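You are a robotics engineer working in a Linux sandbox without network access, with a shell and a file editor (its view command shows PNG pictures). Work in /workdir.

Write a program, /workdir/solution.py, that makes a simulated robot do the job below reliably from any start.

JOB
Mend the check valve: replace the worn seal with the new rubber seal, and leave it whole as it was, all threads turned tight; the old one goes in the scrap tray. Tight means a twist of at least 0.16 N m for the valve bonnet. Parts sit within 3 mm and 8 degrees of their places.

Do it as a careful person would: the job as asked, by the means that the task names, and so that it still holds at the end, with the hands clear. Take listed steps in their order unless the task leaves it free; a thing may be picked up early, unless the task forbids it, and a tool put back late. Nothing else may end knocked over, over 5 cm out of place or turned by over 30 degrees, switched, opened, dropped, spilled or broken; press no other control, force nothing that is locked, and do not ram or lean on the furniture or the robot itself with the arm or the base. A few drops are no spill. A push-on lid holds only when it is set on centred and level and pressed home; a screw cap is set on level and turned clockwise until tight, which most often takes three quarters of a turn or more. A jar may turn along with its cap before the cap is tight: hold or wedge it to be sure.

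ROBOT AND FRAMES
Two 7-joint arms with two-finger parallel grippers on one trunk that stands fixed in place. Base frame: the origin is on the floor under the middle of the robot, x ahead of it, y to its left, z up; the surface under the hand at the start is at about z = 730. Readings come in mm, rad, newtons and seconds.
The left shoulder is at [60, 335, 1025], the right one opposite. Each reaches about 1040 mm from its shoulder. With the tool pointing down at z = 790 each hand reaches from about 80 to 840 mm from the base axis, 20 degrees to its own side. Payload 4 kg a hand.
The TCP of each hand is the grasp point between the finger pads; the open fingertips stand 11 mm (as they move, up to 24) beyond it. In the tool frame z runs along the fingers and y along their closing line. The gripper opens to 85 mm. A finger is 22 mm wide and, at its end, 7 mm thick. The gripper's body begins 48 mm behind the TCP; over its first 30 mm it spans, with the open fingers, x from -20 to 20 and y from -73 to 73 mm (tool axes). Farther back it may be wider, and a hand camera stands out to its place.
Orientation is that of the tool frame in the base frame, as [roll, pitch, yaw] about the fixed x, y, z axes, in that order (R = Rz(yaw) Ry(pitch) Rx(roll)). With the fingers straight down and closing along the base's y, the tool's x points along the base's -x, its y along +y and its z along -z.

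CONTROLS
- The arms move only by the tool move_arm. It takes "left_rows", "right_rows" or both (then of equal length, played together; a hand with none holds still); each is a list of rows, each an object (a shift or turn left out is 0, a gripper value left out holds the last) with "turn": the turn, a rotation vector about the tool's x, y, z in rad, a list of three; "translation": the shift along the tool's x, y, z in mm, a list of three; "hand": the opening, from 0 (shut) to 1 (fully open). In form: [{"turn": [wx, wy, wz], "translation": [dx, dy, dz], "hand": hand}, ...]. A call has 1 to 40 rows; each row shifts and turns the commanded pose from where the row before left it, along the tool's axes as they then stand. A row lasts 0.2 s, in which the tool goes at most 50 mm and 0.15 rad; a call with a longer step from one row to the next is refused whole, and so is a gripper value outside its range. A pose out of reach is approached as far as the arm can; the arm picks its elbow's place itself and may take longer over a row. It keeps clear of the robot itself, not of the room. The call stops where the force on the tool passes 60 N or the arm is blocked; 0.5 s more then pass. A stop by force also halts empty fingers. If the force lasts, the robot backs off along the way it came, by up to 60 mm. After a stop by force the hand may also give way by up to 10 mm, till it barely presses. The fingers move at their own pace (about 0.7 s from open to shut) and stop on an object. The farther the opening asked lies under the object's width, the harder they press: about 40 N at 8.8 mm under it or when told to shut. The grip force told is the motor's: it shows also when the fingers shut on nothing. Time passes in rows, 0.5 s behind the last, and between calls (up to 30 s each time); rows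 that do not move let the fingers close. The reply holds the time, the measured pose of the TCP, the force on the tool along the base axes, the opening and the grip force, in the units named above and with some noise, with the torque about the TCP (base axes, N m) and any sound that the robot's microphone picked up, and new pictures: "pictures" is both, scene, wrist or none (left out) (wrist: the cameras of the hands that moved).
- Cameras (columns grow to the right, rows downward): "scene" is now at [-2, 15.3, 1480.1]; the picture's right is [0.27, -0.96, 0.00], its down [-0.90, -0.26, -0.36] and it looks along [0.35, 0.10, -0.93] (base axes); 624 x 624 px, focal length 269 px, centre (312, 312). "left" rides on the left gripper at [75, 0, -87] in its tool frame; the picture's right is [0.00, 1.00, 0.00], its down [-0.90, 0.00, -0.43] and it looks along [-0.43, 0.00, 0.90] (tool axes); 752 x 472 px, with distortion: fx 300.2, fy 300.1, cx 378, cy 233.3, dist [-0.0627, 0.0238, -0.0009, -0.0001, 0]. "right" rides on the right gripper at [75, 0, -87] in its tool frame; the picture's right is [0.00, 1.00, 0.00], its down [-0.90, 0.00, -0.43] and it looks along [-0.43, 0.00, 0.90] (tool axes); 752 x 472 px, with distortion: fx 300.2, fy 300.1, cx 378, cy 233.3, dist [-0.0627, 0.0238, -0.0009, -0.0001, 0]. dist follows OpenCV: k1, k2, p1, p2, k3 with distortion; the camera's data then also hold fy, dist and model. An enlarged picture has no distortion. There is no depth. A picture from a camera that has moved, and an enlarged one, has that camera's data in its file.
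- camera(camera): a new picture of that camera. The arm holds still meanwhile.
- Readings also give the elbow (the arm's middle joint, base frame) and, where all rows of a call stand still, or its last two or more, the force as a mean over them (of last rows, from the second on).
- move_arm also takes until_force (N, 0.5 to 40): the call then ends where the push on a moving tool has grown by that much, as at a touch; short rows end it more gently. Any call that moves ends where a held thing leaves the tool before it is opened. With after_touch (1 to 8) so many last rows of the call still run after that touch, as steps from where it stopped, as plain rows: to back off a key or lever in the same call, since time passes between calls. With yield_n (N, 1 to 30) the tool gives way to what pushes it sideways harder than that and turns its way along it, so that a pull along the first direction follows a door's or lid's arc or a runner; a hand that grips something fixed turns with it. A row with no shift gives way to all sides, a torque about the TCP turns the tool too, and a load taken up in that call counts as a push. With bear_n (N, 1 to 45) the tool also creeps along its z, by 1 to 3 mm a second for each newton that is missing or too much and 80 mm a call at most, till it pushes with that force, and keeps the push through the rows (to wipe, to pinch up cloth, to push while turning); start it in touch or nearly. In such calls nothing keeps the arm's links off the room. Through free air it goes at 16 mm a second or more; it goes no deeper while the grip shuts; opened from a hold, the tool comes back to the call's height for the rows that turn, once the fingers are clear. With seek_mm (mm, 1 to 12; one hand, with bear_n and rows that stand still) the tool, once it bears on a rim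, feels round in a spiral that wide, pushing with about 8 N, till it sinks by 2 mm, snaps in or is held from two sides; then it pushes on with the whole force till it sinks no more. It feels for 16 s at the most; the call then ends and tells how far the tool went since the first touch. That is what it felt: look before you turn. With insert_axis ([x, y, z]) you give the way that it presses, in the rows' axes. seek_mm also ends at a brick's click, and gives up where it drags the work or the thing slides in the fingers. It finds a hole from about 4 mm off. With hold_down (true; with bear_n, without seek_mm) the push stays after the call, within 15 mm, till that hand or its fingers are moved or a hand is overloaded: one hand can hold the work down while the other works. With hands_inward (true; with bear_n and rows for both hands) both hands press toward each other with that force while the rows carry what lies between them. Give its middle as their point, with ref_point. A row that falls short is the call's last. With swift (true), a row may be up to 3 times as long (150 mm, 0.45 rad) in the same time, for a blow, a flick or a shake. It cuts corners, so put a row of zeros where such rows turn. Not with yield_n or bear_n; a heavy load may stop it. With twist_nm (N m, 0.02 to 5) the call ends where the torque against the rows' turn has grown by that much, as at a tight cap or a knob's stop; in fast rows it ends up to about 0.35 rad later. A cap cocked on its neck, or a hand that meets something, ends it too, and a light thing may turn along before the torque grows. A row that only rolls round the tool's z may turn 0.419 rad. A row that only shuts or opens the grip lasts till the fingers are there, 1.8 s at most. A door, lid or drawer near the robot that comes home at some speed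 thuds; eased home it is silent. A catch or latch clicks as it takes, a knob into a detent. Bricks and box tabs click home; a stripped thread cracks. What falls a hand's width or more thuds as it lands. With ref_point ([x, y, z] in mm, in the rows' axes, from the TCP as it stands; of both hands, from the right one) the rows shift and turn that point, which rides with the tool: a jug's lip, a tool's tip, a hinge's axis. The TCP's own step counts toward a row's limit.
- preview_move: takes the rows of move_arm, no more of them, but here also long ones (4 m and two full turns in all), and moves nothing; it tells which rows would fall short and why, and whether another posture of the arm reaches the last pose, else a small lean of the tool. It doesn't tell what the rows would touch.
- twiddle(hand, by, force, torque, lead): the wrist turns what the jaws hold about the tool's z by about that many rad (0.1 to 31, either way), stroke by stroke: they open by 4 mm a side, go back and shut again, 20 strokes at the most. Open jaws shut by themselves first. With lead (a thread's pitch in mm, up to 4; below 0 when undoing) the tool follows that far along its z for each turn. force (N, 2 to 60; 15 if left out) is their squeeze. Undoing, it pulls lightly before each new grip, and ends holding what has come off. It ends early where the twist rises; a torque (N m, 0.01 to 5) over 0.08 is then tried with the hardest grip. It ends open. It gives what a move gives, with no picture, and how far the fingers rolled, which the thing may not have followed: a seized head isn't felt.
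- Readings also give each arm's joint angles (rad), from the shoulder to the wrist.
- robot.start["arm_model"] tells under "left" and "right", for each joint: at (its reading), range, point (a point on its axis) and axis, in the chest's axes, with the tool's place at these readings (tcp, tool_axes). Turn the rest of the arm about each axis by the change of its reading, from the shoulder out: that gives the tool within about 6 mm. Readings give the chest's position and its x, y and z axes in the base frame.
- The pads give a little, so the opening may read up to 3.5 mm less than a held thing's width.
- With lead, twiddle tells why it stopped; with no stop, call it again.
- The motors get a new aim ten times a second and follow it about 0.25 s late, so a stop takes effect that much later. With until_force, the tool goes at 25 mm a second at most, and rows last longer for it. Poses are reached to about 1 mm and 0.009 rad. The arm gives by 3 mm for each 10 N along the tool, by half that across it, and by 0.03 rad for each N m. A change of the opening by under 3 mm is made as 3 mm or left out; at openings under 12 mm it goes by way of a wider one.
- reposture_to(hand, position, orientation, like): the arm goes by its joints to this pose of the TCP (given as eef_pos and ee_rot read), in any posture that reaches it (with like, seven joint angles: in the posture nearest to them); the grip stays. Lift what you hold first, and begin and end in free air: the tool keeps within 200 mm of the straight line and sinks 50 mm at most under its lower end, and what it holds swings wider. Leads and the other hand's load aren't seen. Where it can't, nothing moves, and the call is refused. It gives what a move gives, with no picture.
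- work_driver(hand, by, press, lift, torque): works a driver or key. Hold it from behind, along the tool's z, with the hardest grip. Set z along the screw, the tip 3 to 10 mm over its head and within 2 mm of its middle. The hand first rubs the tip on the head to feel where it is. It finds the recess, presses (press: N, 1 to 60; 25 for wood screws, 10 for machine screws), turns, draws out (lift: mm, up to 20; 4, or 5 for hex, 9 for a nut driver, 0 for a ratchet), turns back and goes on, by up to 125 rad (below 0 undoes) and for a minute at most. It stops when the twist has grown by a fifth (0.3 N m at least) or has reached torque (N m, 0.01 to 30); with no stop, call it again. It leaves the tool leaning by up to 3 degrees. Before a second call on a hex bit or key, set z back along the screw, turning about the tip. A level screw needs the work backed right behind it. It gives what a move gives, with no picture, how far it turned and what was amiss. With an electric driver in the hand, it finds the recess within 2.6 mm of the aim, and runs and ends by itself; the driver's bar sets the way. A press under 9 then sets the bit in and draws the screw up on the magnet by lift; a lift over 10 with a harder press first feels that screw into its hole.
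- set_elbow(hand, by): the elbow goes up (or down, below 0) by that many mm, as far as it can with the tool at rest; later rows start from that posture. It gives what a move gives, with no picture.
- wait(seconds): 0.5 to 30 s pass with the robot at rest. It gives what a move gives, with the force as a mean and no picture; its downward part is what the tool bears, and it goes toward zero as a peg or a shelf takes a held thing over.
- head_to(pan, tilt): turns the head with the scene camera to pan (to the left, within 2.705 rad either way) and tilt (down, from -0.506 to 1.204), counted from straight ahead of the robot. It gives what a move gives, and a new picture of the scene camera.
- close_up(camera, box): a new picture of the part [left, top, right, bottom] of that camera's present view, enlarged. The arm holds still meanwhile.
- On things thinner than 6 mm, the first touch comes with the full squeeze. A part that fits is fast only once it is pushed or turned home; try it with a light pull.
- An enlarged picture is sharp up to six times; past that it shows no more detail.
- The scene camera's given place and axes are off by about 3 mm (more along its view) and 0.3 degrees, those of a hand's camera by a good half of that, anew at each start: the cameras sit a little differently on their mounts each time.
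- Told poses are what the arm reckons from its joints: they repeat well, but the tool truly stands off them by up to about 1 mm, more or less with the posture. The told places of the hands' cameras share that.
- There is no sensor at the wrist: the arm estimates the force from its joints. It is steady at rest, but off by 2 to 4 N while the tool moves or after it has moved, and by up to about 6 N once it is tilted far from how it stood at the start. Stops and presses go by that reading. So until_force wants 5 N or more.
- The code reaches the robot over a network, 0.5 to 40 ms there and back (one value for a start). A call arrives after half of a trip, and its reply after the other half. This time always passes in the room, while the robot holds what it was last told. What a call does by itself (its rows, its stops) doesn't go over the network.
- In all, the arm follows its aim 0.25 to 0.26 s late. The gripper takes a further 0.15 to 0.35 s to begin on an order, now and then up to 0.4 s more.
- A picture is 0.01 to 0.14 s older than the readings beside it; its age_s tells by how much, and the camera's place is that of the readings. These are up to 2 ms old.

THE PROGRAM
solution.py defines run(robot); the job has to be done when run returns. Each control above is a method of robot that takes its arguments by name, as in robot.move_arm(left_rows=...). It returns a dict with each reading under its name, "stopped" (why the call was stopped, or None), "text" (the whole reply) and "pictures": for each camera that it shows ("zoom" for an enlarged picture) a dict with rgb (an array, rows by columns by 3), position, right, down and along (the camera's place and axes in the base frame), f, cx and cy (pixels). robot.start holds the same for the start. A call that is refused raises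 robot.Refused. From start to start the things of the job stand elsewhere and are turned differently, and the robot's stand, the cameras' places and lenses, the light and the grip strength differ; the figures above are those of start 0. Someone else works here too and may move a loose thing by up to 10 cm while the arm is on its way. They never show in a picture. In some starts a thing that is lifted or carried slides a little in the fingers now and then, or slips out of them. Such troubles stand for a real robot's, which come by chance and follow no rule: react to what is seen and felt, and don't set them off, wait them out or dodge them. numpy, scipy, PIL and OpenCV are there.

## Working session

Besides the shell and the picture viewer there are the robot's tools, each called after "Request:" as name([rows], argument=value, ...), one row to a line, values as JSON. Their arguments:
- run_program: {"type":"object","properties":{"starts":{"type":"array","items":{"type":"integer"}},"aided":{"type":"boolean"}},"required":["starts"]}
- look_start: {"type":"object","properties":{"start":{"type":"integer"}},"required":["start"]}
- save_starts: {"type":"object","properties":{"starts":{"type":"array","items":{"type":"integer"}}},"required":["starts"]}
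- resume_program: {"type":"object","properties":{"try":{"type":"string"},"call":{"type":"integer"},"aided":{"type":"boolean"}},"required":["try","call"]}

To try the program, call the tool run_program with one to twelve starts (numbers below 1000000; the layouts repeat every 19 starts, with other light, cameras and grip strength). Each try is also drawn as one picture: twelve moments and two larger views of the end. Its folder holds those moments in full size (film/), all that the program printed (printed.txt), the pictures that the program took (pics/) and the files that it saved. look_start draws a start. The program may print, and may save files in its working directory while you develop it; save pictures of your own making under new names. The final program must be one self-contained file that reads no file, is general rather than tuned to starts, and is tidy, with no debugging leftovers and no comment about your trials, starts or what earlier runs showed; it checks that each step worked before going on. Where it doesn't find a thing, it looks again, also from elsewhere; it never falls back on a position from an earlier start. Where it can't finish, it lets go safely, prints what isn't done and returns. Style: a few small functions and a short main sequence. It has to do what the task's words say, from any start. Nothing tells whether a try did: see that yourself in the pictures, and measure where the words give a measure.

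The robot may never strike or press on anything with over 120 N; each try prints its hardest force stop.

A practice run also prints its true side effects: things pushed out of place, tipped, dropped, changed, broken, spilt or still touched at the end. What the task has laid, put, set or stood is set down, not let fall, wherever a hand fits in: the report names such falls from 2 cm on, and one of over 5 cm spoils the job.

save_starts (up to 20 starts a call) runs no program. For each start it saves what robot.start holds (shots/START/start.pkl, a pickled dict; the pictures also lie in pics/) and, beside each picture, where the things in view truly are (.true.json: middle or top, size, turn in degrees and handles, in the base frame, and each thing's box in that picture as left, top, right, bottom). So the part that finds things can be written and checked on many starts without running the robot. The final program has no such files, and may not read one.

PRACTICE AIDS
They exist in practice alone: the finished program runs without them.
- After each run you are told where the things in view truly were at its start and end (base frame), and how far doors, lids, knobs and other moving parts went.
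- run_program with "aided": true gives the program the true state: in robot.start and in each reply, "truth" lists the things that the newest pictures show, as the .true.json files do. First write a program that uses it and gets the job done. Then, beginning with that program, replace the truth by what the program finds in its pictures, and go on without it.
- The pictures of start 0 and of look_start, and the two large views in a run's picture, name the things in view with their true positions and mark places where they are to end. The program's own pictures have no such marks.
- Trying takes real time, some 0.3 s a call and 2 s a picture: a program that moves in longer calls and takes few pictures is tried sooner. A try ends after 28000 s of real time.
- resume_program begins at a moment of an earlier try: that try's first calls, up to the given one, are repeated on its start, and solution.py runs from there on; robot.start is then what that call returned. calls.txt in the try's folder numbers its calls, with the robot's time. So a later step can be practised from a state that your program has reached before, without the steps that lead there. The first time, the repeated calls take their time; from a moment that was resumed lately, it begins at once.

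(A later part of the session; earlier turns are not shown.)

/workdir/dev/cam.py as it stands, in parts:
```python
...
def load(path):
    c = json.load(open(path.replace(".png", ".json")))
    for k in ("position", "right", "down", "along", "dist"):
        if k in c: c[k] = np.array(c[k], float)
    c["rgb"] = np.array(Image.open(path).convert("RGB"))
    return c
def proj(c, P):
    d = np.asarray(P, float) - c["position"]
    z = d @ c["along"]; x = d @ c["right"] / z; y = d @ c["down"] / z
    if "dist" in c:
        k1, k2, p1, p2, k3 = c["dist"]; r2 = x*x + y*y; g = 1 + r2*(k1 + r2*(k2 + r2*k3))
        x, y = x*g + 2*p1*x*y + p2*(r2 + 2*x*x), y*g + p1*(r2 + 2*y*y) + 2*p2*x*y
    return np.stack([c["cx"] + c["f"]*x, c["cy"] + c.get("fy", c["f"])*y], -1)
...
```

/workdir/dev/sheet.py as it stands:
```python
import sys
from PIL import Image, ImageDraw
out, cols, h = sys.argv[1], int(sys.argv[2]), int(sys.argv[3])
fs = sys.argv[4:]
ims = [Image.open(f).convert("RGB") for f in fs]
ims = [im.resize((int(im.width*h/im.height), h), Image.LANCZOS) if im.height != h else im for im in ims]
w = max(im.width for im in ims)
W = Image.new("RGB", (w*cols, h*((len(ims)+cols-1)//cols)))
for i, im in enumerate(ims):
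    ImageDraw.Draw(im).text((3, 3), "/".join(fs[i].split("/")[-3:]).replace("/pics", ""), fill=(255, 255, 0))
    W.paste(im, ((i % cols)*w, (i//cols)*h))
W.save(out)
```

View /tmp/a.png

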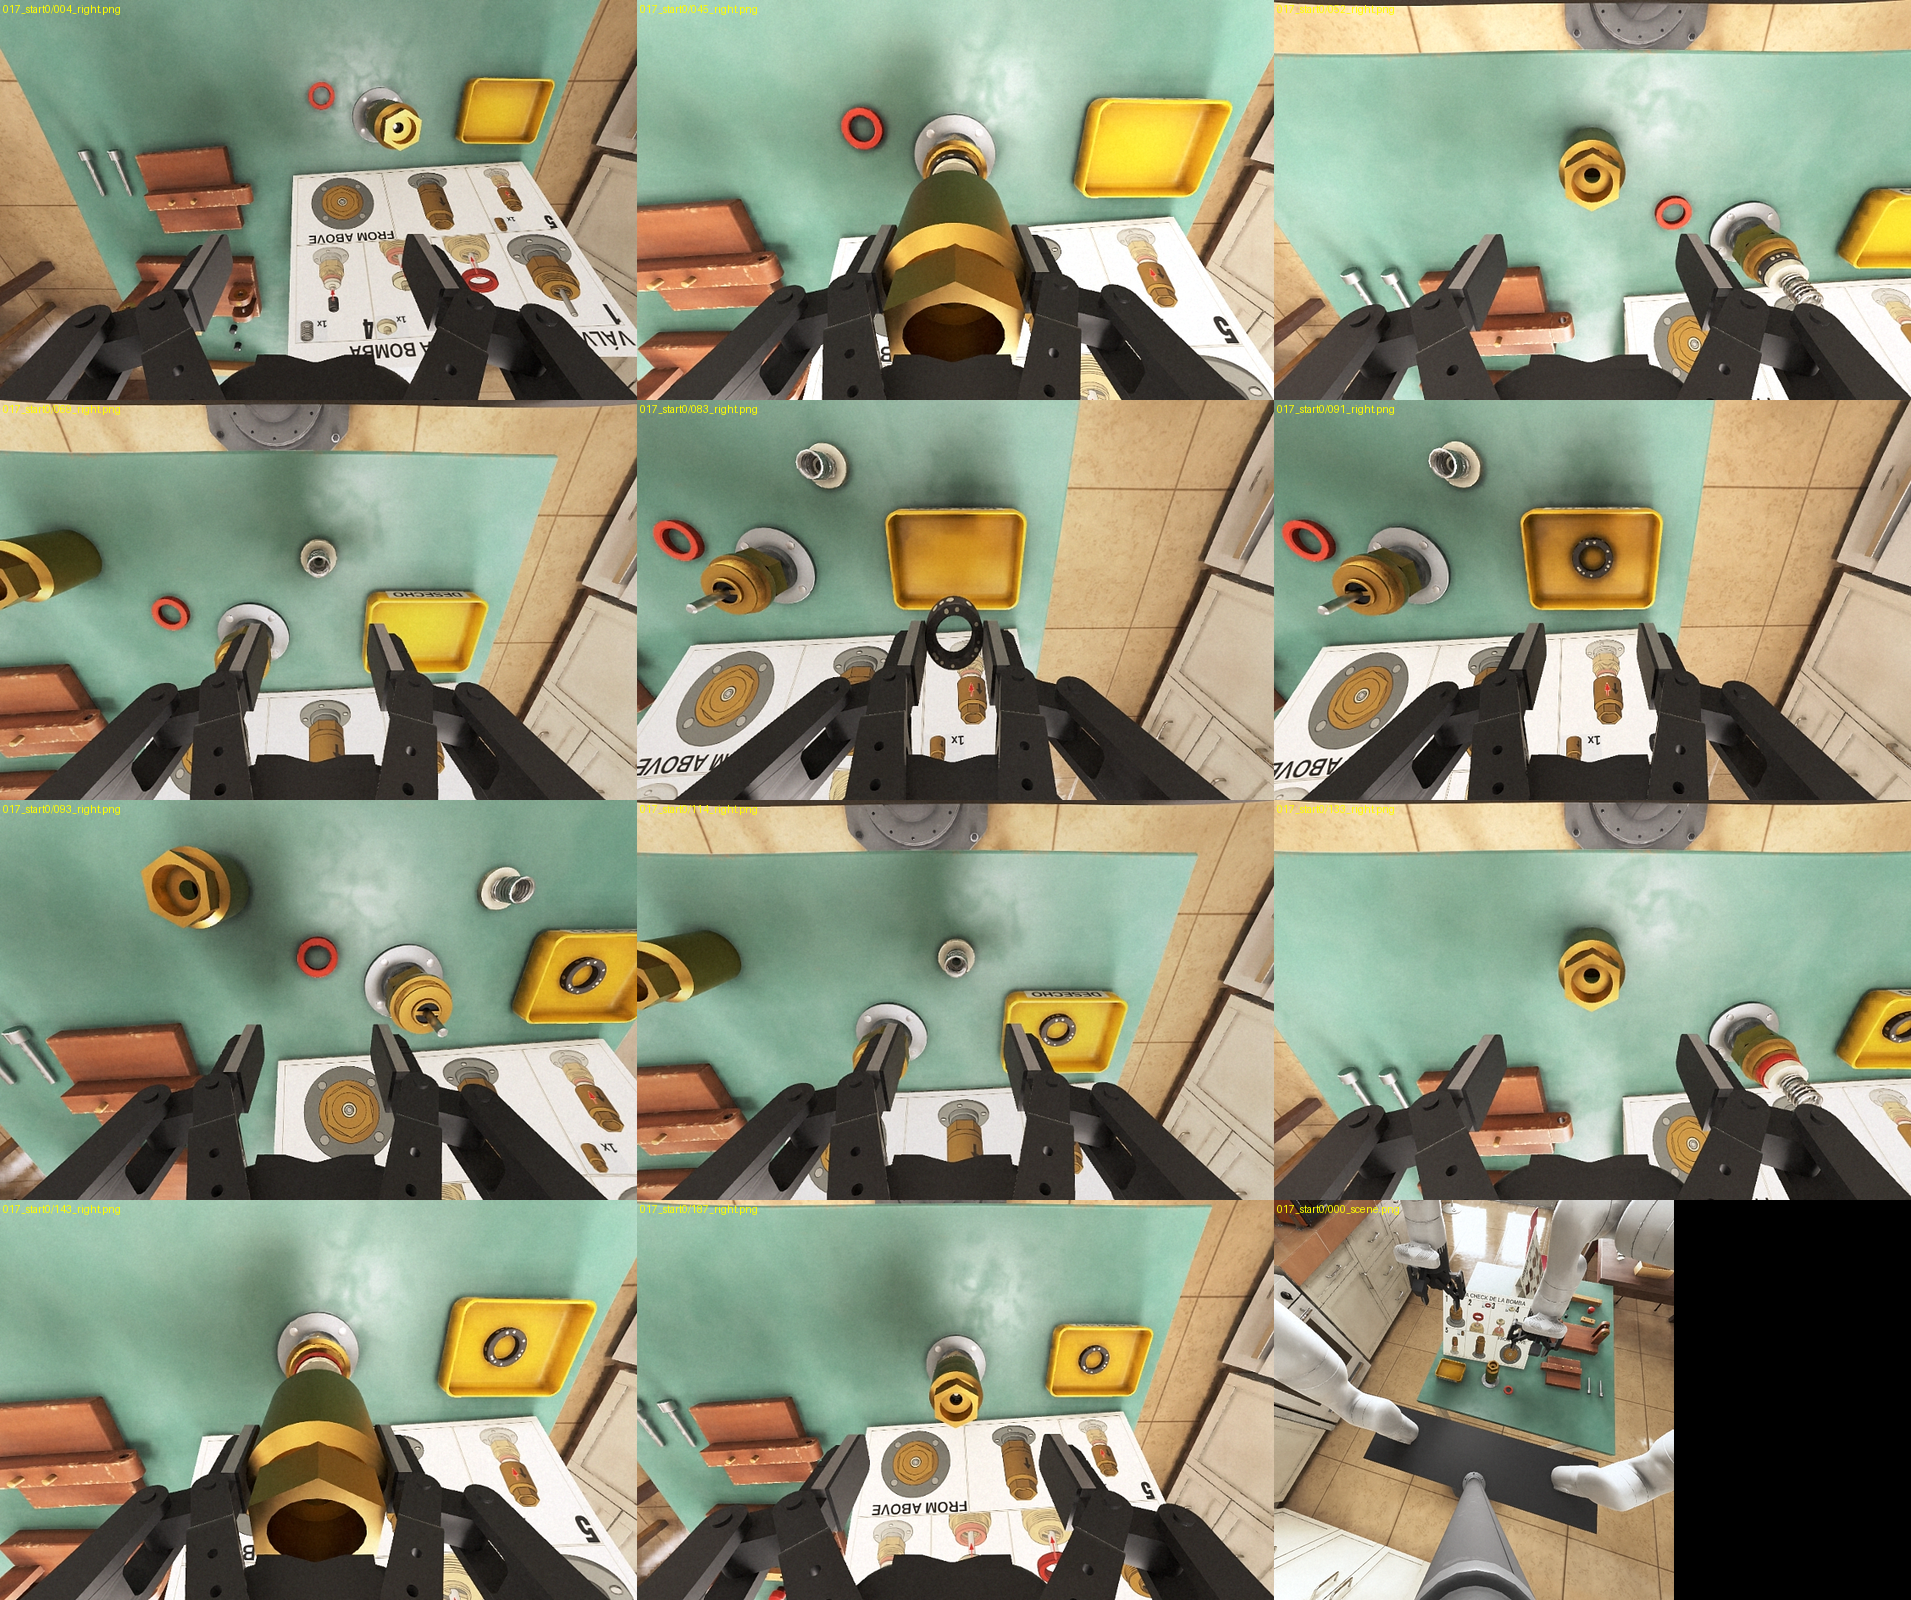

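View /tmp/b.png

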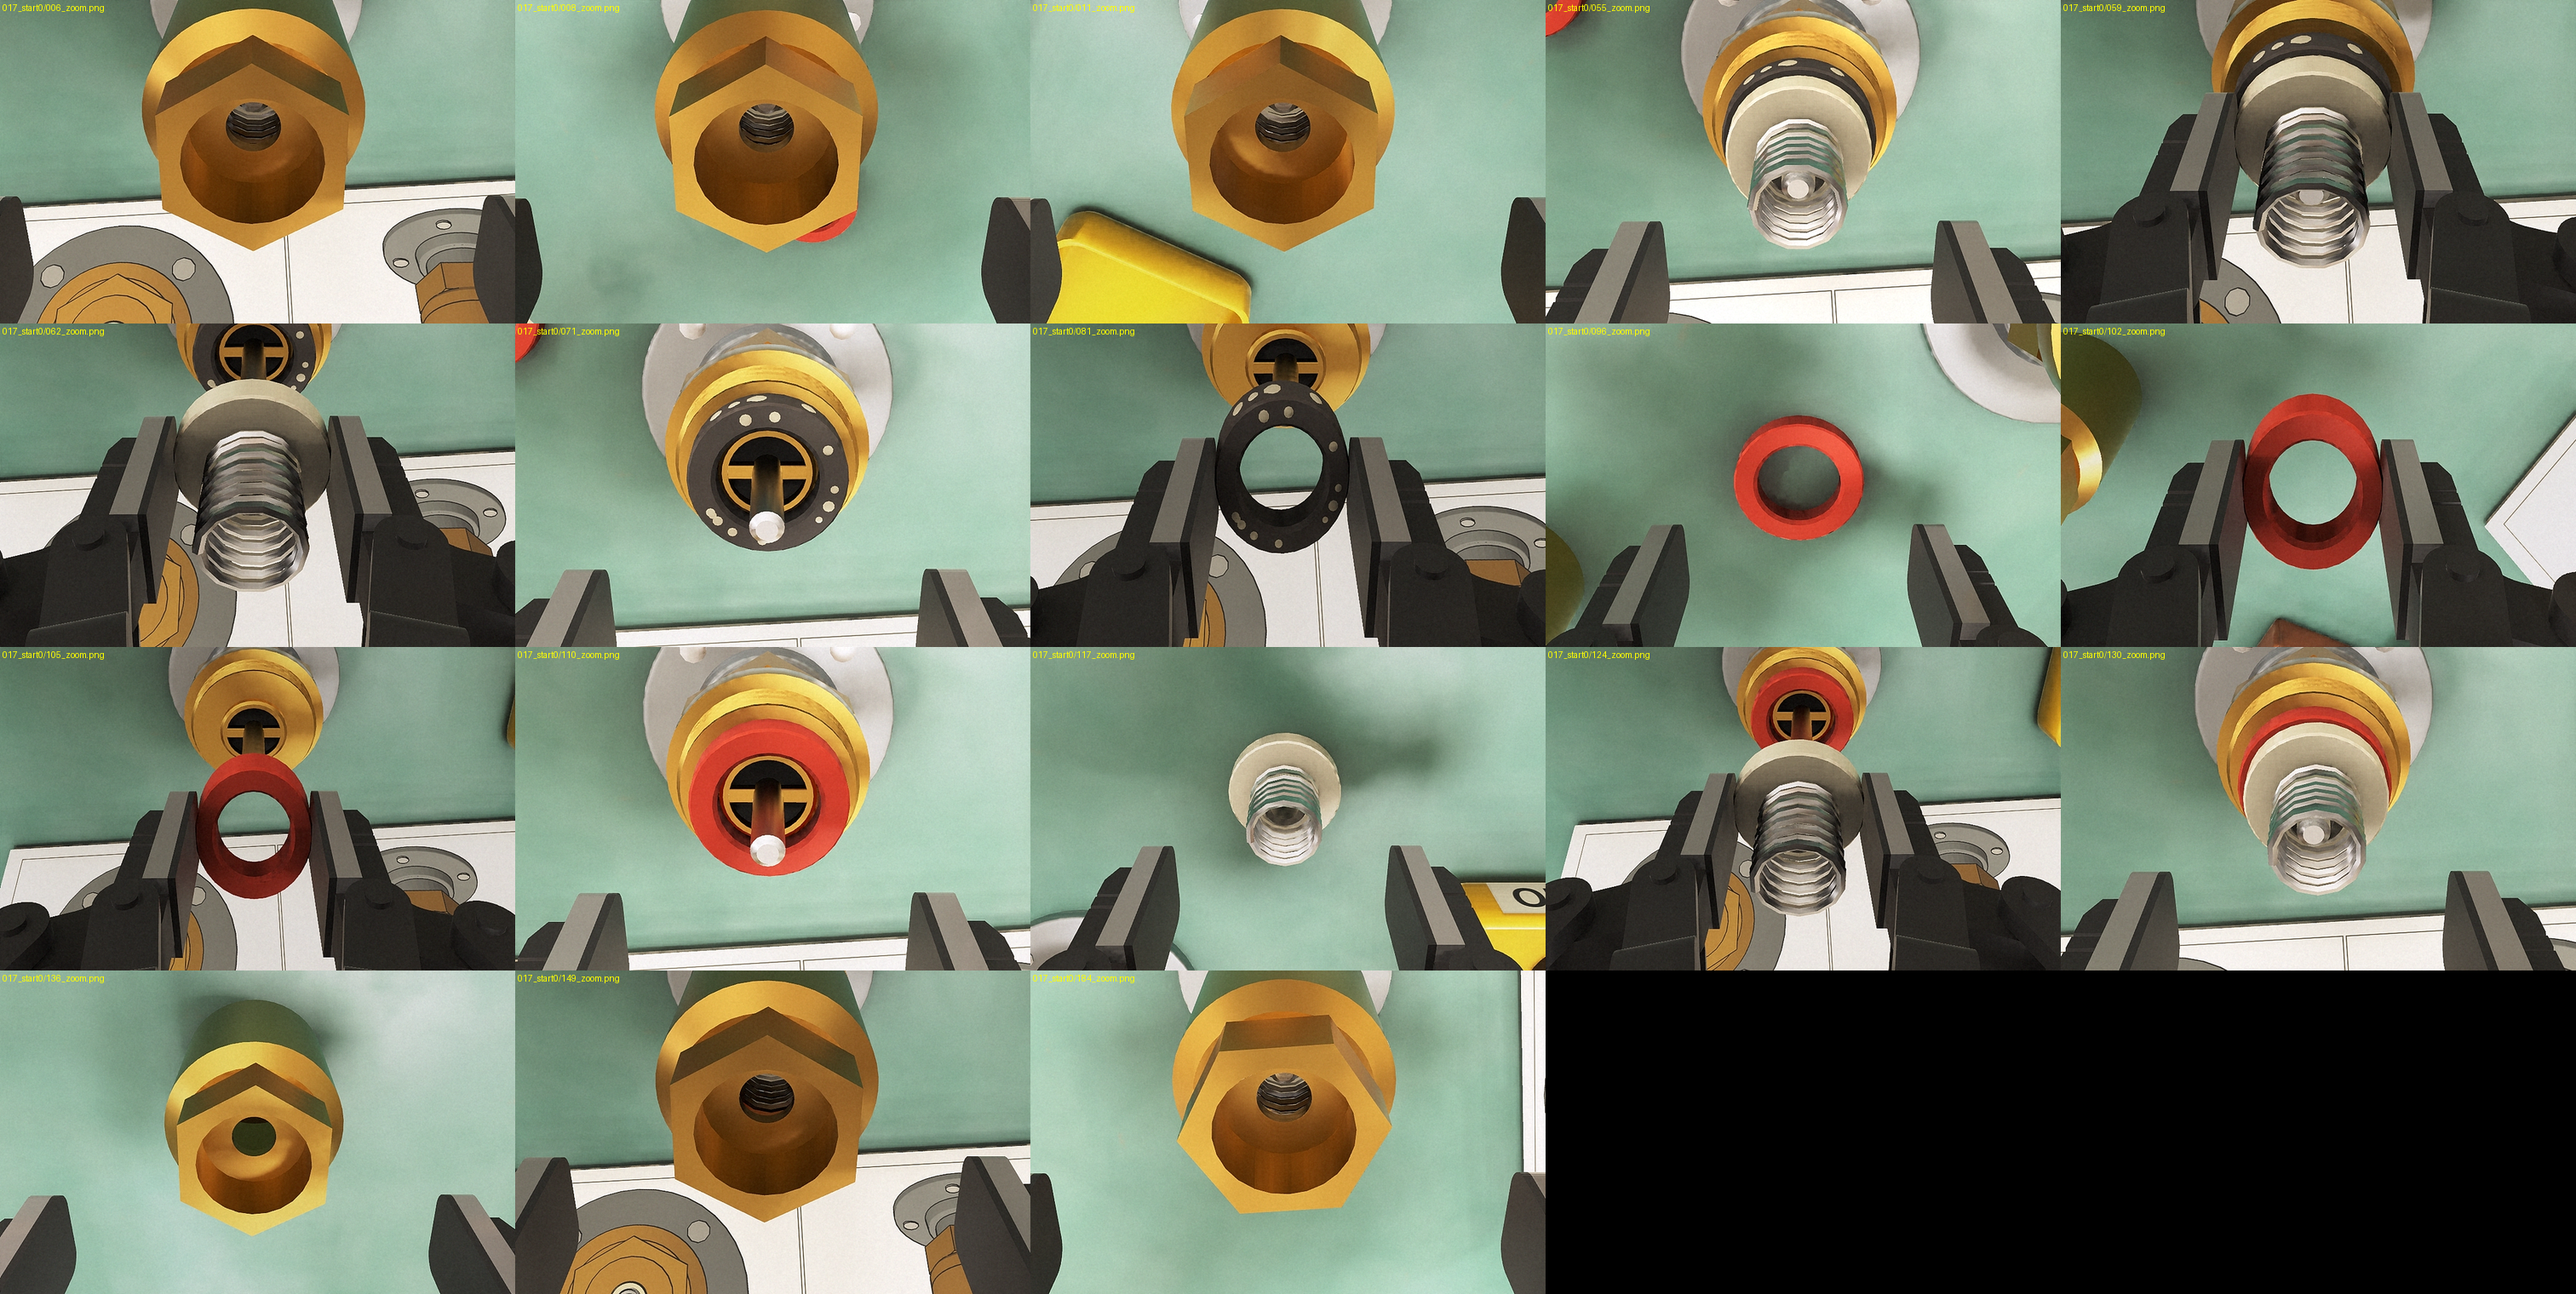

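```bash
cd /workdir; for d in runs/018_start*; do ls $d/pics/*_right.png | sed -n 2p; done > /tmp/l.txt; python3 dev/sheet.py /tmp/a.png 3 380 $(cat /tmp/l.txt); cat shots/0/pics/000_right.true.json | head -c 1500; ls shots/0/pics; ls runs/018_start2/pics | head -40
```

```text
{"time_s": 0.0, "things": [{"name": "rubber seal", "centre": [379.0, -45.0, 734.0], "size": [42.0, 42.0, 9.0], "yaw": 57.0, "tilt": 0, "foot_top_z": [730.0, 739.0], "box": [364, 143, 397, 176]}, {"name": "valve spring", "centre": [410.0, 50.0, 830.0], "size": [23.0, 23.0, 28.0], "yaw": -90.0, "tilt": 0, "foot_top_z": [816.0, 844.0], "box": [466, 206, 479, 217]}, {"name": "valve bonnet", "centre": [410.0, 50.0, 827.0], "size": [59.0, 59.0, 81.0], "yaw": -90.0, "tilt": 0, "foot_top_z": [786.0, 867.0], "box": [435, 170, 502, 241]}, {"name": "scrap", "top": [400.0, 250.0, 734.0], "size": [124.0, 94.0], "yaw": -90.0}, {"name": "check valve leaflet", "centre": [597.0, 119.0, 863.0], "size": [420.0, 193.0, 265.0], "yaw": -86.0, "tilt": 0, "foot_top_z": [730.0, 995.0], "box": [342, 232, 773, 480]}, {"name": "scrap tray", "centre": [400.0, 250.0, 744.0], "size": [130.0, 100.0, 28.0], "yaw": -90.0, "tilt": 0, "foot_top_z": [730.0, 758.0], "box": [540, 138, 661, 215]}, {"name": "press lid", "centre": [544.0, -266.0, 759.0], "size": [160.0, 198.0, 59.0], "yaw": 4.0, "tilt": 0, "foot_top_z": [730.0, 789.0], "box": [158, 216, 300, 315]}]}000_left.json
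000_left.png
000_left.true.json
000_right.json
000_right.png
000_right.true.json
000_scene.json
000_scene.png
000_scene.true.json
000_left.json
000_left.png
000_right.json
000_right.png
000_scene.json
000_scene.png
004_right.json
004_right.png
006_zoom.json
006_zoom.png
008_zoom.json
008_zoom.png
011_zoom.json
011_zoom.png
046_right.json
046_right.png
053_right.json
053_right.png
055_zoom.json
055_zoom.png
060_zoom.json
060_zoom.png
062_zoom.json
062_zoom.png
069_right.json
069_right.png
072_zoom.json
072_zoom.png
```

View /tmp/a.png

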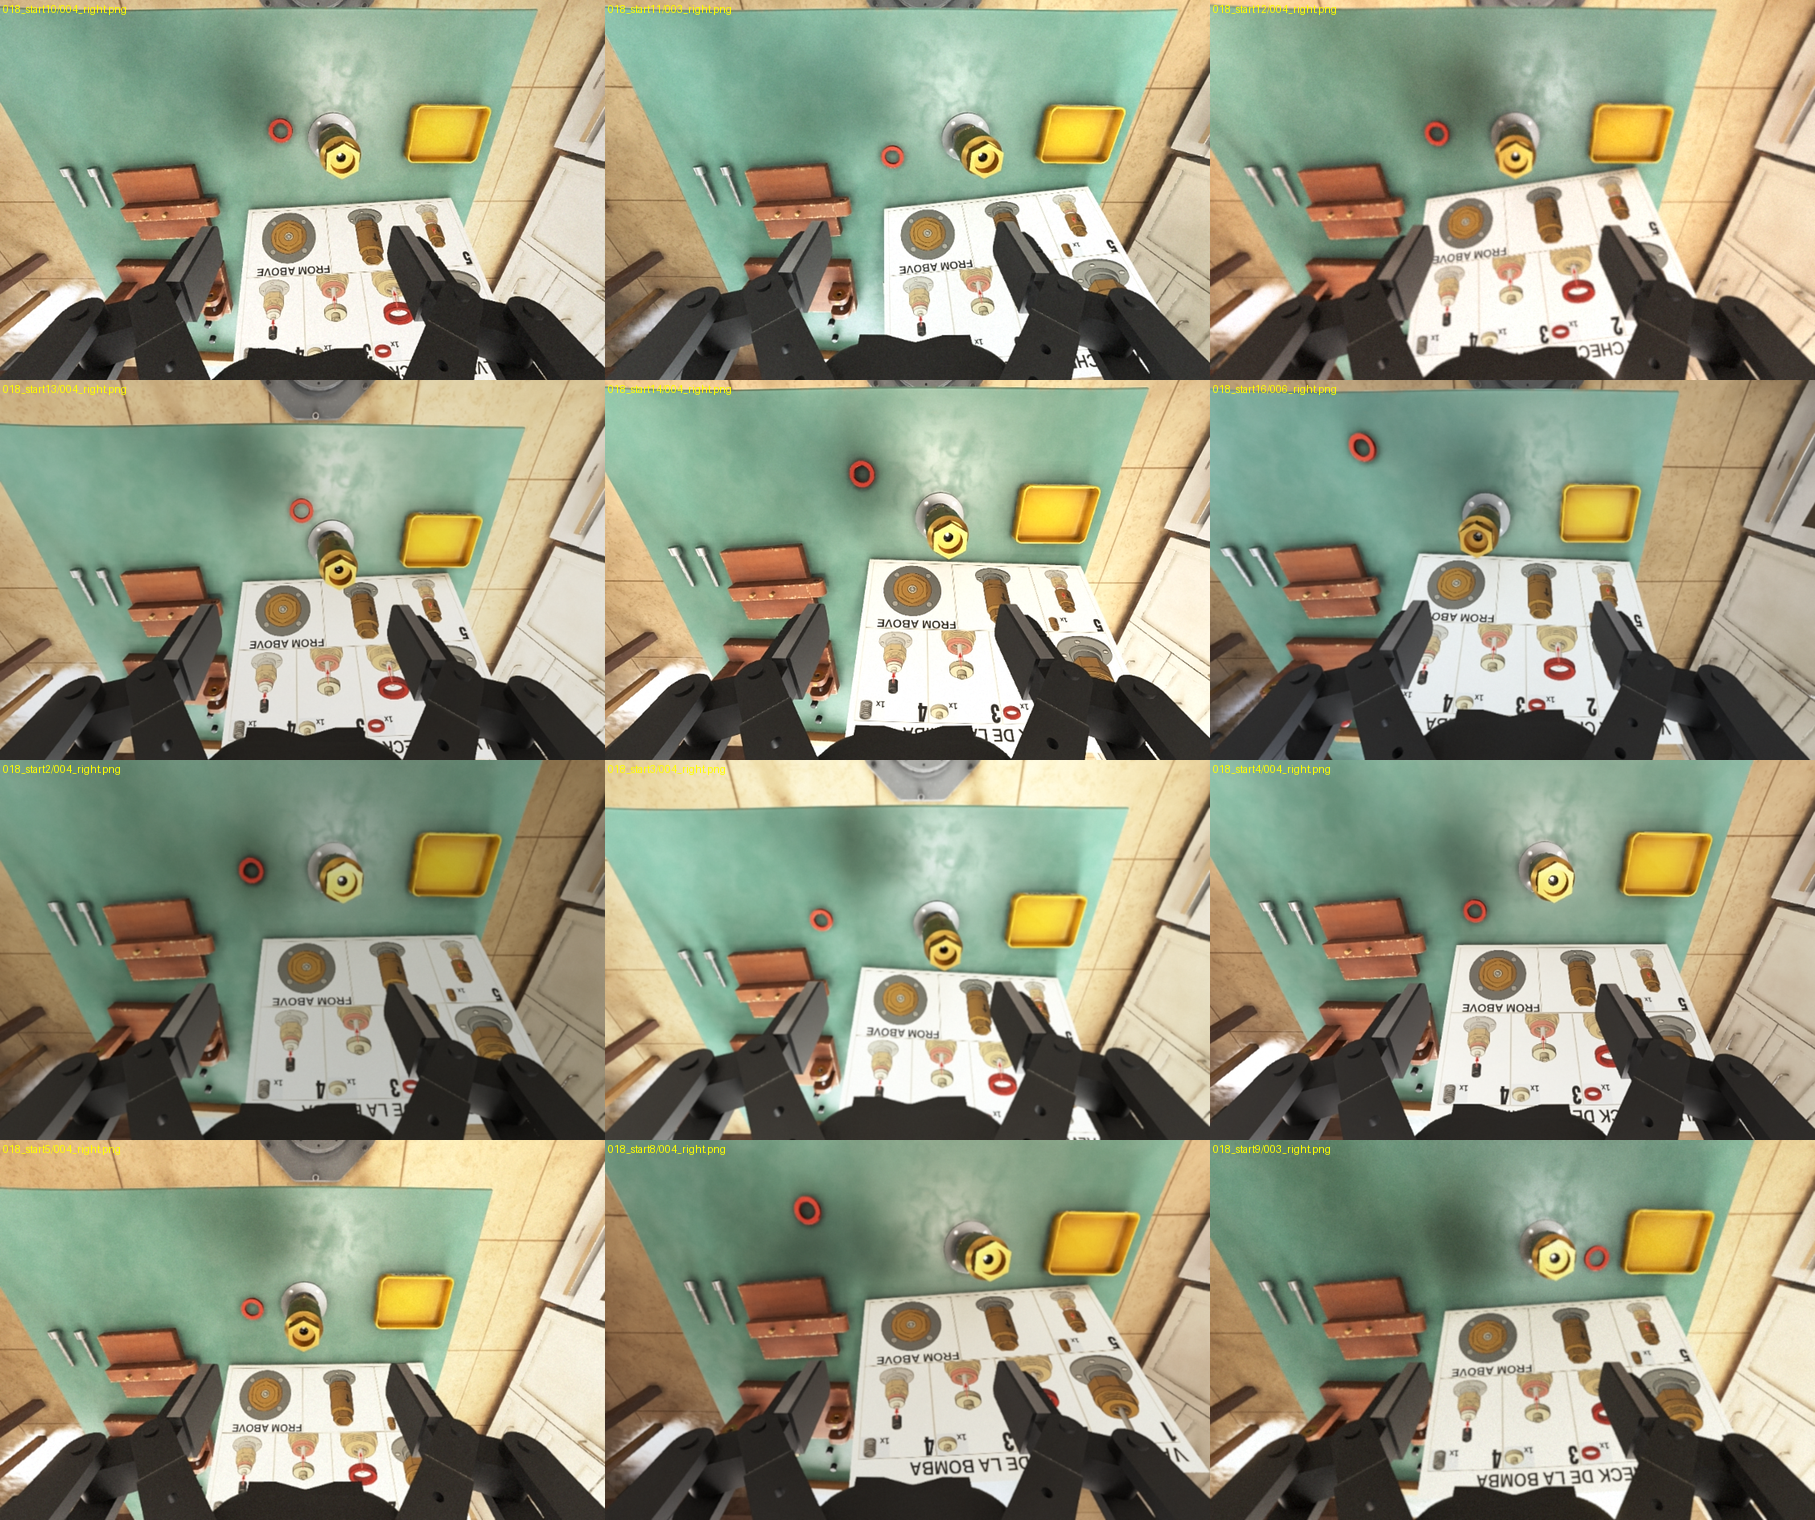

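```bash
cd /workdir; cat > dev/data.py <<'EOF'
import glob, re, json, os, numpy as np
from cam import load
def dataset(pattern):
    out = []
    for d in sorted(glob.glob(pattern)):
        files = sorted(f for f in glob.glob(d + "/pics/*.png") if not os.path.basename(f).startswith("000"))
        T, k, pend, stage, pos = {}, 0, None, "", None
        for line in list(open(d + "/printed.txt")) + ["  [0] end"]:
            m = re.match(r"\s+~ (.+?) (\[.*?\]) yaw (\S+) tilt (\S+) (\[.*?\])", line)
            if m:
                T[m[1]] = dict(c=np.array(json.loads(m[2])), yaw=float(m[3]), tilt=float(m[4]), z=json.loads(m[5])); continue
            if line.startswith("=="): 
                if pend: out.append(dict(pend, T=dict(T))); pend = None
                stage = line.strip("= \n"); continue
            m = re.match(r"\s+\[(\d+)\] (\w+)", line)
            if not m: continue
            if pend: out.append(dict(pend, T=dict(T))); pend = None
            p = re.search(r" p(\[.*?\]) yaw(\S+)", line)
            if p: pos, yaw = np.array(json.loads(p[1])), float(p[2])
            if m[2] in ("camera", "close_up") and k < len(files):
                pend = dict(file=files[k], kind=m[2], stage=stage, run=os.path.basename(d), tcp=pos, yaw=yaw, k=k); k += 1
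    return out
if __name__ == "__main__":
    D = dataset("/workdir/runs/01[78]_start*")
    print(len(D))
    for e in D:
        assert (e["kind"] == "camera") == ("right" in e["file"]), e["file"]
    import collections
    print(collections.Counter((e["stage"], e["kind"]) for e in D))
EOF
cd dev; python3 data.py
cat > /tmp/col.py <<'EOF'
import sys; sys.path.insert(0, "/workdir/dev")
from data import *; from cam import *
D = dataset("/workdir/runs/01[78]_start*")
def ring(c, xy, z, r0, r1):
    a = np.linspace(0, 6.28, 60)[:, None]; r = np.linspace(r0, r1, 4)[None]
    P = np.stack([xy[0] + r*np.cos(a), xy[1] + r*np.sin(a), np.full((60, 4), z)], -1)
    uv = proj(c, P).astype(np.float32)
    return cv2.remap(c["rgb"], uv[..., 0], uv[..., 1], cv2.INTER_LINEAR).reshape(-1, 3).astype(float)
def desc(p):
    s = p.sum(1) + 10
    f = np.stack([(p[:, 0]-p[:, 1])/s, (p[:, 1]-p[:, 2])/s, p.max(1)/255], 1)
    q = np.percentile(f, [15, 50, 85], axis=0)
    return " ".join("%s[%5.2f %5.2f %5.2f]" % (n, *q[:, i]) for i, n in enumerate(("rg", "gb", "v")))
for name, k, key, r0, r1, dz in (("table", 0, "valve bonnet", 60, 100, None), ("seal", 0, "rubber seal", 16.5, 18.5, 0), ("hex", 0, "valve bonnet", 18, 20, 0), ("tray", 0, "scrap tray", 5, 30, 0), ("disc", None, "valve disc", 14, 17, -9)):
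    print(name)
    for e in D:
        if (e["k"] == k) if k is not None else (e["kind"] == "camera" and e["stage"] == "disc"):
            c = load(e["file"]); t = e["T"][key]
            print("  ", e["run"].ljust(12), desc(ring(c, t["c"] - ([100, 0, 0] if dz is None else 0) * np.ones(3) * 0.8, 730 if dz is None else t["z"][1] + dz, r0 if dz is not None else 5, r1 if dz is not None else 30)))
EOF
python3 /tmp/col.py
```

```text
214
Counter({('disc', 'close_up'): 60, ('', 'close_up'): 45, ('disc', 'camera'): 20, ('', 'camera'): 15, ('unscrew', 'camera'): 15, ('park bonnet', 'camera'): 15, ('worn', 'close_up'): 9, ('new', 'close_up'): 8, ('disc back', 'close_up'): 6, ('worn', 'camera'): 5, ('bonnet back', 'camera'): 4, ('bonnet back', 'close_up'): 4, ('new', 'camera'): 2, ('disc back', 'camera'): 2, ('screw', 'close_up'): 2, ('screw', 'camera'): 2})
table
   017_start0   rg[-0.05 -0.04 -0.03] gb[ 0.02  0.03  0.04] v[ 0.65  0.69  0.72]
   017_start13  rg[-0.04 -0.02 -0.02] gb[ 0.03  0.03  0.04] v[ 0.75  0.80  0.82]
   017_start6   rg[-0.06 -0.05 -0.05] gb[ 0.04  0.05  0.05] v[ 0.76  0.79  0.82]
   018_start10  rg[-0.03 -0.02 -0.01] gb[ 0.02  0.03  0.04] v[ 0.80  0.85  0.87]
   018_start11  rg[-0.05 -0.04 -0.04] gb[ 0.03  0.03  0.03] v[ 0.82  0.88  0.91]
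   018_start12  rg[-0.05 -0.04 -0.03] gb[ 0.03  0.04  0.05] v[ 0.55  0.64  0.69]
   018_start13  rg[-0.04 -0.02 -0.02] gb[ 0.02  0.03  0.04] v[ 0.75  0.80  0.82]
   018_start14  rg[-0.03 -0.02 -0.01] gb[ 0.03  0.04  0.04] v[ 0.83  0.90  0.92]
   018_start16  rg[-0.10 -0.10 -0.09] gb[ 0.03  0.04  0.04] v[ 0.48  0.50  0.53]
   018_start2   rg[-0.05 -0.05 -0.04] gb[ 0.03  0.03  0.04] v[ 0.58  0.62  0.63]
   018_start3   rg[-0.05 -0.04 -0.03] gb[ 0.02  0.02  0.03] v[ 0.83  0.87  0.89]
   018_start4   rg[-0.04 -0.03 -0.03] gb[ 0.03  0.03  0.04] v[ 0.73  0.78  0.79]
   018_start5   rg[-0.05 -0.04 -0.03] gb[ 0.05  0.05  0.06] v[ 0.67  0.72  0.76]
   018_start8   rg[-0.04 -0.03 -0.02] gb[ 0.04  0.05  0.05] v[ 0.68  0.71  0.73]
   018_start9   rg[-0.05 -0.04 -0.03] gb[ 0.02  0.03  0.03] v[ 0.70  0.74  0.76]
seal
   017_start0   rg[ 0.08  0.29  0.38] gb[ 0.03  0.04  0.05] v[ 0.55  0.67  0.82]
   017_start13  rg[ 0.27  0.32  0.35] gb[ 0.05  0.06  0.06] v[ 0.78  0.84  0.86]
   017_start6   rg[ 0.30  0.32  0.34] gb[ 0.06  0.07  0.07] v[ 0.82  0.88  0.90]
   018_start10  rg[ 0.36  0.38  0.40] gb[ 0.05  0.05  0.06] v[ 0.82  0.86  0.90]
   018_start11  rg[ 0.14  0.26  0.33] gb[ 0.05  0.05  0.06] v[ 0.68  0.84  0.95]
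   018_start12  rg[ 0.38  0.40  0.42] gb[ 0.05  0.05  0.06] v[ 0.81  0.86  0.88]
   018_start13  rg[ 0.30  0.33  0.35] gb[ 0.05  0.06  0.06] v[ 0.80  0.85  0.87]
   018_start14  rg[ 0.30  0.38  0.42] gb[ 0.05  0.05  0.05] v[ 0.65  0.79  0.84]
   018_start16  rg[ 0.32  0.34  0.36] gb[ 0.05  0.05  0.05] v[ 0.85  0.87  0.88]
   018_start2   rg[ 0.39  0.40  0.42] gb[ 0.05  0.05  0.06] v[ 0.61  0.63  0.65]
   018_start3   rg[ 0.26  0.29  0.31] gb[ 0.06  0.06  0.07] v[ 0.91  0.94  0.95]
   018_start4   rg[ 0.37  0.39  0.41] gb[ 0.05  0.05  0.05] v[ 0.81  0.83  0.86]
   018_start5   rg[ 0.34  0.35  0.37] gb[ 0.06  0.06  0.06] v[ 0.76  0.88  0.91]
   018_start8   rg[ 0.11  0.29  0.40] gb[ 0.05  0.05  0.06] v[ 0.38  0.60  0.82]
   018_start9   rg[ 0.08  0.23  0.36] gb[ 0.04  0.04  0.05] v[ 0.58  0.69  0.81]
hex
   017_start0   rg[-0.01  0.02  0.03] gb[ 0.11  0.14  0.17] v[ 0.62  0.93  0.95]
   017_start13  rg[ 0.03  0.04  0.05] gb[ 0.17  0.18  0.19] v[ 0.89  0.91  0.93]
   017_start6   rg[ 0.05  0.06  0.11] gb[ 0.19  0.20  0.23] v[ 0.60  0.85  0.90]
   018_start10  rg[ 0.01  0.02  0.03] gb[ 0.15  0.16  0.18] v[ 0.97  1.00  1.00]
   018_start11  rg[ 0.00  0.02  0.04] gb[ 0.17  0.18  0.20] v[ 0.93  1.00  1.00]
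   018_start12  rg[ 0.04  0.08  0.10] gb[ 0.18  0.19  0.20] v[ 0.92  0.97  1.00]
   018_start13  rg[ 0.03  0.04  0.05] gb[ 0.18  0.19  0.19] v[ 0.90  0.91  0.93]
   018_start14  rg[ 0.00  0.00  0.03] gb[ 0.15  0.17  0.19] v[ 0.89  1.00  1.00]
   018_start16  rg[ 0.06  0.08  0.09] gb[ 0.17  0.19  0.19] v[ 0.75  0.82  0.85]
   018_start2   rg[ 0.00  0.01  0.02] gb[ 0.10  0.14  0.17] v[ 0.76  0.77  0.78]
   018_start3   rg[ 0.03  0.05  0.07] gb[ 0.17  0.19  0.19] v[ 0.90  0.95  0.98]
   018_start4   rg[ 0.00  0.01  0.02] gb[ 0.10  0.14  0.18] v[ 0.97  0.98  0.99]
   018_start5   rg[ 0.05  0.06  0.10] gb[ 0.19  0.20  0.21] v[ 0.80  0.94  0.97]
   018_start8   rg[ 0.01  0.03  0.10] gb[ 0.16  0.19  0.22] v[ 0.60  0.90  0.96]
   018_start9   rg[ 0.00  0.01  0.03] gb[ 0.10  0.13  0.17] v[ 0.79  0.96  0.97]
tray
   017_start0   rg[ 0.08  0.09  0.11] gb[ 0.27  0.29  0.30] v[ 0.84  0.88  0.89]
   017_start13  rg[ 0.05  0.05  0.07] gb[ 0.28  0.29  0.30] v[ 0.90  0.91  0.92]Traceback (most recent call last):
  File "/tmp/col.py", line 18, in <module>
    c = load(e["file"]); t = e["T"][key]
                             ~~~~~~^^^^^
KeyError: 'scrap tray'
```

```bash
cd /workdir; cat > /tmp/col.py <<'EOF'
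import sys; sys.path.insert(0, "/workdir/dev")
from data import *; from cam import *
D = dataset("/workdir/runs/01[78]_start*")
def ring(c, xy, z, r0, r1):
    a = np.linspace(0, 6.28, 60)[:, None]; r = np.linspace(r0, r1, 4)[None]
    P = np.stack([xy[0] + r*np.cos(a), xy[1] + r*np.sin(a), np.full((60, 4), z)], -1)
    uv = proj(c, P).astype(np.float32)
    return cv2.remap(c["sm"], uv[..., 0], uv[..., 1], cv2.INTER_LINEAR).reshape(-1, 3).astype(float)
def feat(p):
    s = p.sum(-1) + 10
    return (p[..., 0]-p[..., 1])/s, (p[..., 1]-p[..., 2])/s
for e in D:
    if e["k"] == 0:
        c = load(e["file"]); c["sm"] = cv2.GaussianBlur(c["rgb"].astype(np.float32), (0, 0), 1)
        V = e["T"]["valve bonnet"]["c"]
        rg, gb = feat(c["sm"]); g = gb - rg
        white = (c["sm"].min(2) > 130) & (abs(rg) < 0.04) & (abs(gb) < 0.04); white[:260] = False; white[:, :300] = False; white[:, 520:] = False
        a, b = feat(ring(c, V - [110, 20, 0], 730, 5, 50)); gl = b - a
        tb = (rg < -0.03) & (g > 0.06)
        fa, fb = feat(ring(c, V, 738, 36, 42)); sel = fb < 0.05
        print(e["run"].ljust(12), "leaflet rg %.3f gb %.3f g %.3f..%.3f | glare g p2 %.3f p10 %.3f rg p98 %.3f | table med rg %.3f gb %.3f | flange g %.3f" % (np.median(rg[white]), np.median(gb[white]), *np.percentile(g[white], [10, 90]), *np.percentile(gl, [2, 10]), np.percentile(a, 98), np.median(rg[tb]), np.median(gb[tb]), np.median((fb-fa)[sel])))
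for e in D:
    if e["kind"] == "camera" and e["stage"] == "disc" and e["k"] < 10:
        c = load(e["file"]); c["sm"] = cv2.GaussianBlur(c["rgb"].astype(np.float32), (0, 0), 0.7); t = e["T"]["valve disc"]
        p = ring(c, t["c"], 739, 15, 17); a, b = feat(p); q = ring(c, t["c"], 730, 24, 30); a2, b2 = feat(q)
        print(e["run"].ljust(12), "disc rg", np.percentile(a, [15, 50, 85]).round(3), "gb", np.percentile(b, [15, 50, 85]).round(3), "v", np.percentile(p.max(1), [15, 50, 85]).round(), "| around rg", np.percentile(a2, [15, 50, 85]).round(3), "v", np.median(q.max(1)).round())
EOF
python3 /tmp/col.py
```

```text
017_start0   leaflet rg 0.009 gb 0.010 g -0.002..0.008 | glare g p2 0.054 p10 0.060 rg p98 -0.031 | table med rg -0.085 gb 0.053 | flange g 0.002
017_start13  leaflet rg 0.002 gb 0.009 g 0.004..0.011 | glare g p2 -0.069 p10 0.032 rg p98 0.114 | table med rg -0.084 gb 0.053 | flange g 0.010
017_start6   leaflet rg -0.001 gb 0.019 g 0.017..0.027 | glare g p2 0.048 p10 0.061 rg p98 -0.022 | table med rg -0.086 gb 0.061 | flange g 0.027
018_start10  leaflet rg 0.005 gb 0.010 g 0.002..0.012 | glare g p2 0.032 p10 0.034 rg p98 -0.011 | table med rg -0.083 gb 0.054 | flange g 0.010
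018_start11  leaflet rg -0.002 gb 0.003 g 0.002..0.023 | glare g p2 0.051 p10 0.059 rg p98 -0.029 | table med rg -0.100 gb 0.049 | flange g 0.017
018_start12  leaflet rg 0.005 gb 0.011 g 0.000..0.009 | glare g p2 0.068 p10 0.074 rg p98 -0.035 | table med rg -0.075 gb 0.056 | flange g -0.000
018_start13  leaflet rg 0.002 gb 0.008 g 0.004..0.011 | glare g p2 -0.088 p10 0.033 rg p98 0.132 | table med rg -0.084 gb 0.052 | flange g 0.009
018_start14  leaflet rg 0.000 gb 0.005 g -0.000..0.014 | glare g p2 0.041 p10 0.046 rg p98 -0.012 | table med rg -0.084 gb 0.058 | flange g 0.011
018_start16  leaflet rg -0.006 gb 0.000 g 0.005..0.010 | glare g p2 0.112 p10 0.126 rg p98 -0.078 | table med rg -0.097 gb 0.036 | flange g 0.010
018_start2   leaflet rg -0.002 gb 0.011 g 0.011..0.017 | glare g p2 0.000 p10 0.077 rg p98 0.000 | table med rg -0.093 gb 0.058 | flange g 0.018
018_start3   leaflet rg -0.001 gb 0.007 g 0.004..0.018 | glare g p2 0.033 p10 0.039 rg p98 -0.021 | table med rg -0.092 gb 0.049 | flange g 0.017
018_start4   leaflet rg 0.003 gb 0.009 g 0.004..0.010 | glare g p2 0.050 p10 0.059 rg p98 -0.023 | table med rg -0.086 gb 0.050 | flange g 0.004
018_start5   leaflet rg 0.003 gb 0.014 g 0.008..0.017 | glare g p2 0.079 p10 0.091 rg p98 -0.034 | table med rg -0.077 gb 0.064 | flange g 0.015
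018_start8   leaflet rg 0.004 gb 0.015 g 0.008..0.014 | glare g p2 0.058 p10 0.068 rg p98 -0.018 | table med rg -0.082 gb 0.064 | flange g 0.009
018_start9   leaflet rg 0.004 gb 0.017 g 0.010..0.017 | glare g p2 0.059 p10 0.065 rg p98 -0.034 | table med rg -0.090 gb 0.064 | flange g 0.014
017_start0   disc rg [0.004 0.023 0.033] gb [0.027 0.047 0.063] v [136. 167. 190.] | around rg [-0.075 -0.063 -0.042] v 129.0
017_start13  disc rg [0.004 0.008 0.018] gb [0.019 0.035 0.052] v [159. 209. 228.] | around rg [-0.079 -0.057 -0.037] v 177.0
017_start6   disc rg [0.002 0.008 0.014] gb [0.035 0.051 0.068] v [128. 184. 210.] | around rg [-0.093 -0.07  -0.053] v 144.0
018_start10  disc rg [0.009 0.018 0.023] gb [0.026 0.053 0.061] v [113. 190. 219.] | around rg [-0.085 -0.071 -0.037] v 136.0
018_start11  disc rg [-0.012  0.001  0.009] gb [0.017 0.045 0.054] v [148. 203. 218.] | around rg [-0.099 -0.088 -0.052] v 156.0
018_start12  disc rg [0.03  0.039 0.048] gb [0.033 0.057 0.071] v [112. 158. 177.] | around rg [-0.061 -0.054 -0.036] v 102.0
018_start13  disc rg [0.001 0.01  0.019] gb [0.016 0.038 0.052] v [162. 206. 228.] | around rg [-0.077 -0.057 -0.035] v 178.0
018_start14  disc rg [0.008 0.014 0.025] gb [0.023 0.045 0.061] v [154. 203. 231.] | around rg [-0.077 -0.05  -0.03 ] v 167.0
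018_start16  disc rg [-0.015 -0.007  0.004] gb [-0.004  0.024  0.035] v [176. 196. 222.] | around rg [-0.097 -0.075 -0.053] v 167.0
018_start2   disc rg [0.009 0.015 0.022] gb [0.04  0.056 0.067] v [ 92. 133. 145.] | around rg [-0.089 -0.08  -0.06 ] v 95.0
018_start3   disc rg [0.003 0.014 0.022] gb [0.022 0.049 0.07 ] v [150. 173. 211.] | around rg [-0.082 -0.073 -0.051] v 124.0
018_start4   disc rg [0.012 0.023 0.027] gb [0.018 0.048 0.057] v [179. 195. 227.] | around rg [-0.081 -0.068 -0.045] v 138.0
018_start5   disc rg [0.014 0.026 0.036] gb [0.037 0.06  0.075] v [116. 170. 205.] | around rg [-0.069 -0.057 -0.038] v 119.0
018_start8   disc rg [0.002 0.021 0.034] gb [0.023 0.06  0.07 ] v [149. 179. 208.] | around rg [-0.077 -0.058 -0.037] v 127.0
018_start9   disc rg [-0.004  0.028  0.043] gb [0.043 0.059 0.077] v [101. 123. 165.] | around rg [-0.073 -0.065 -0.056] v 90.0
```

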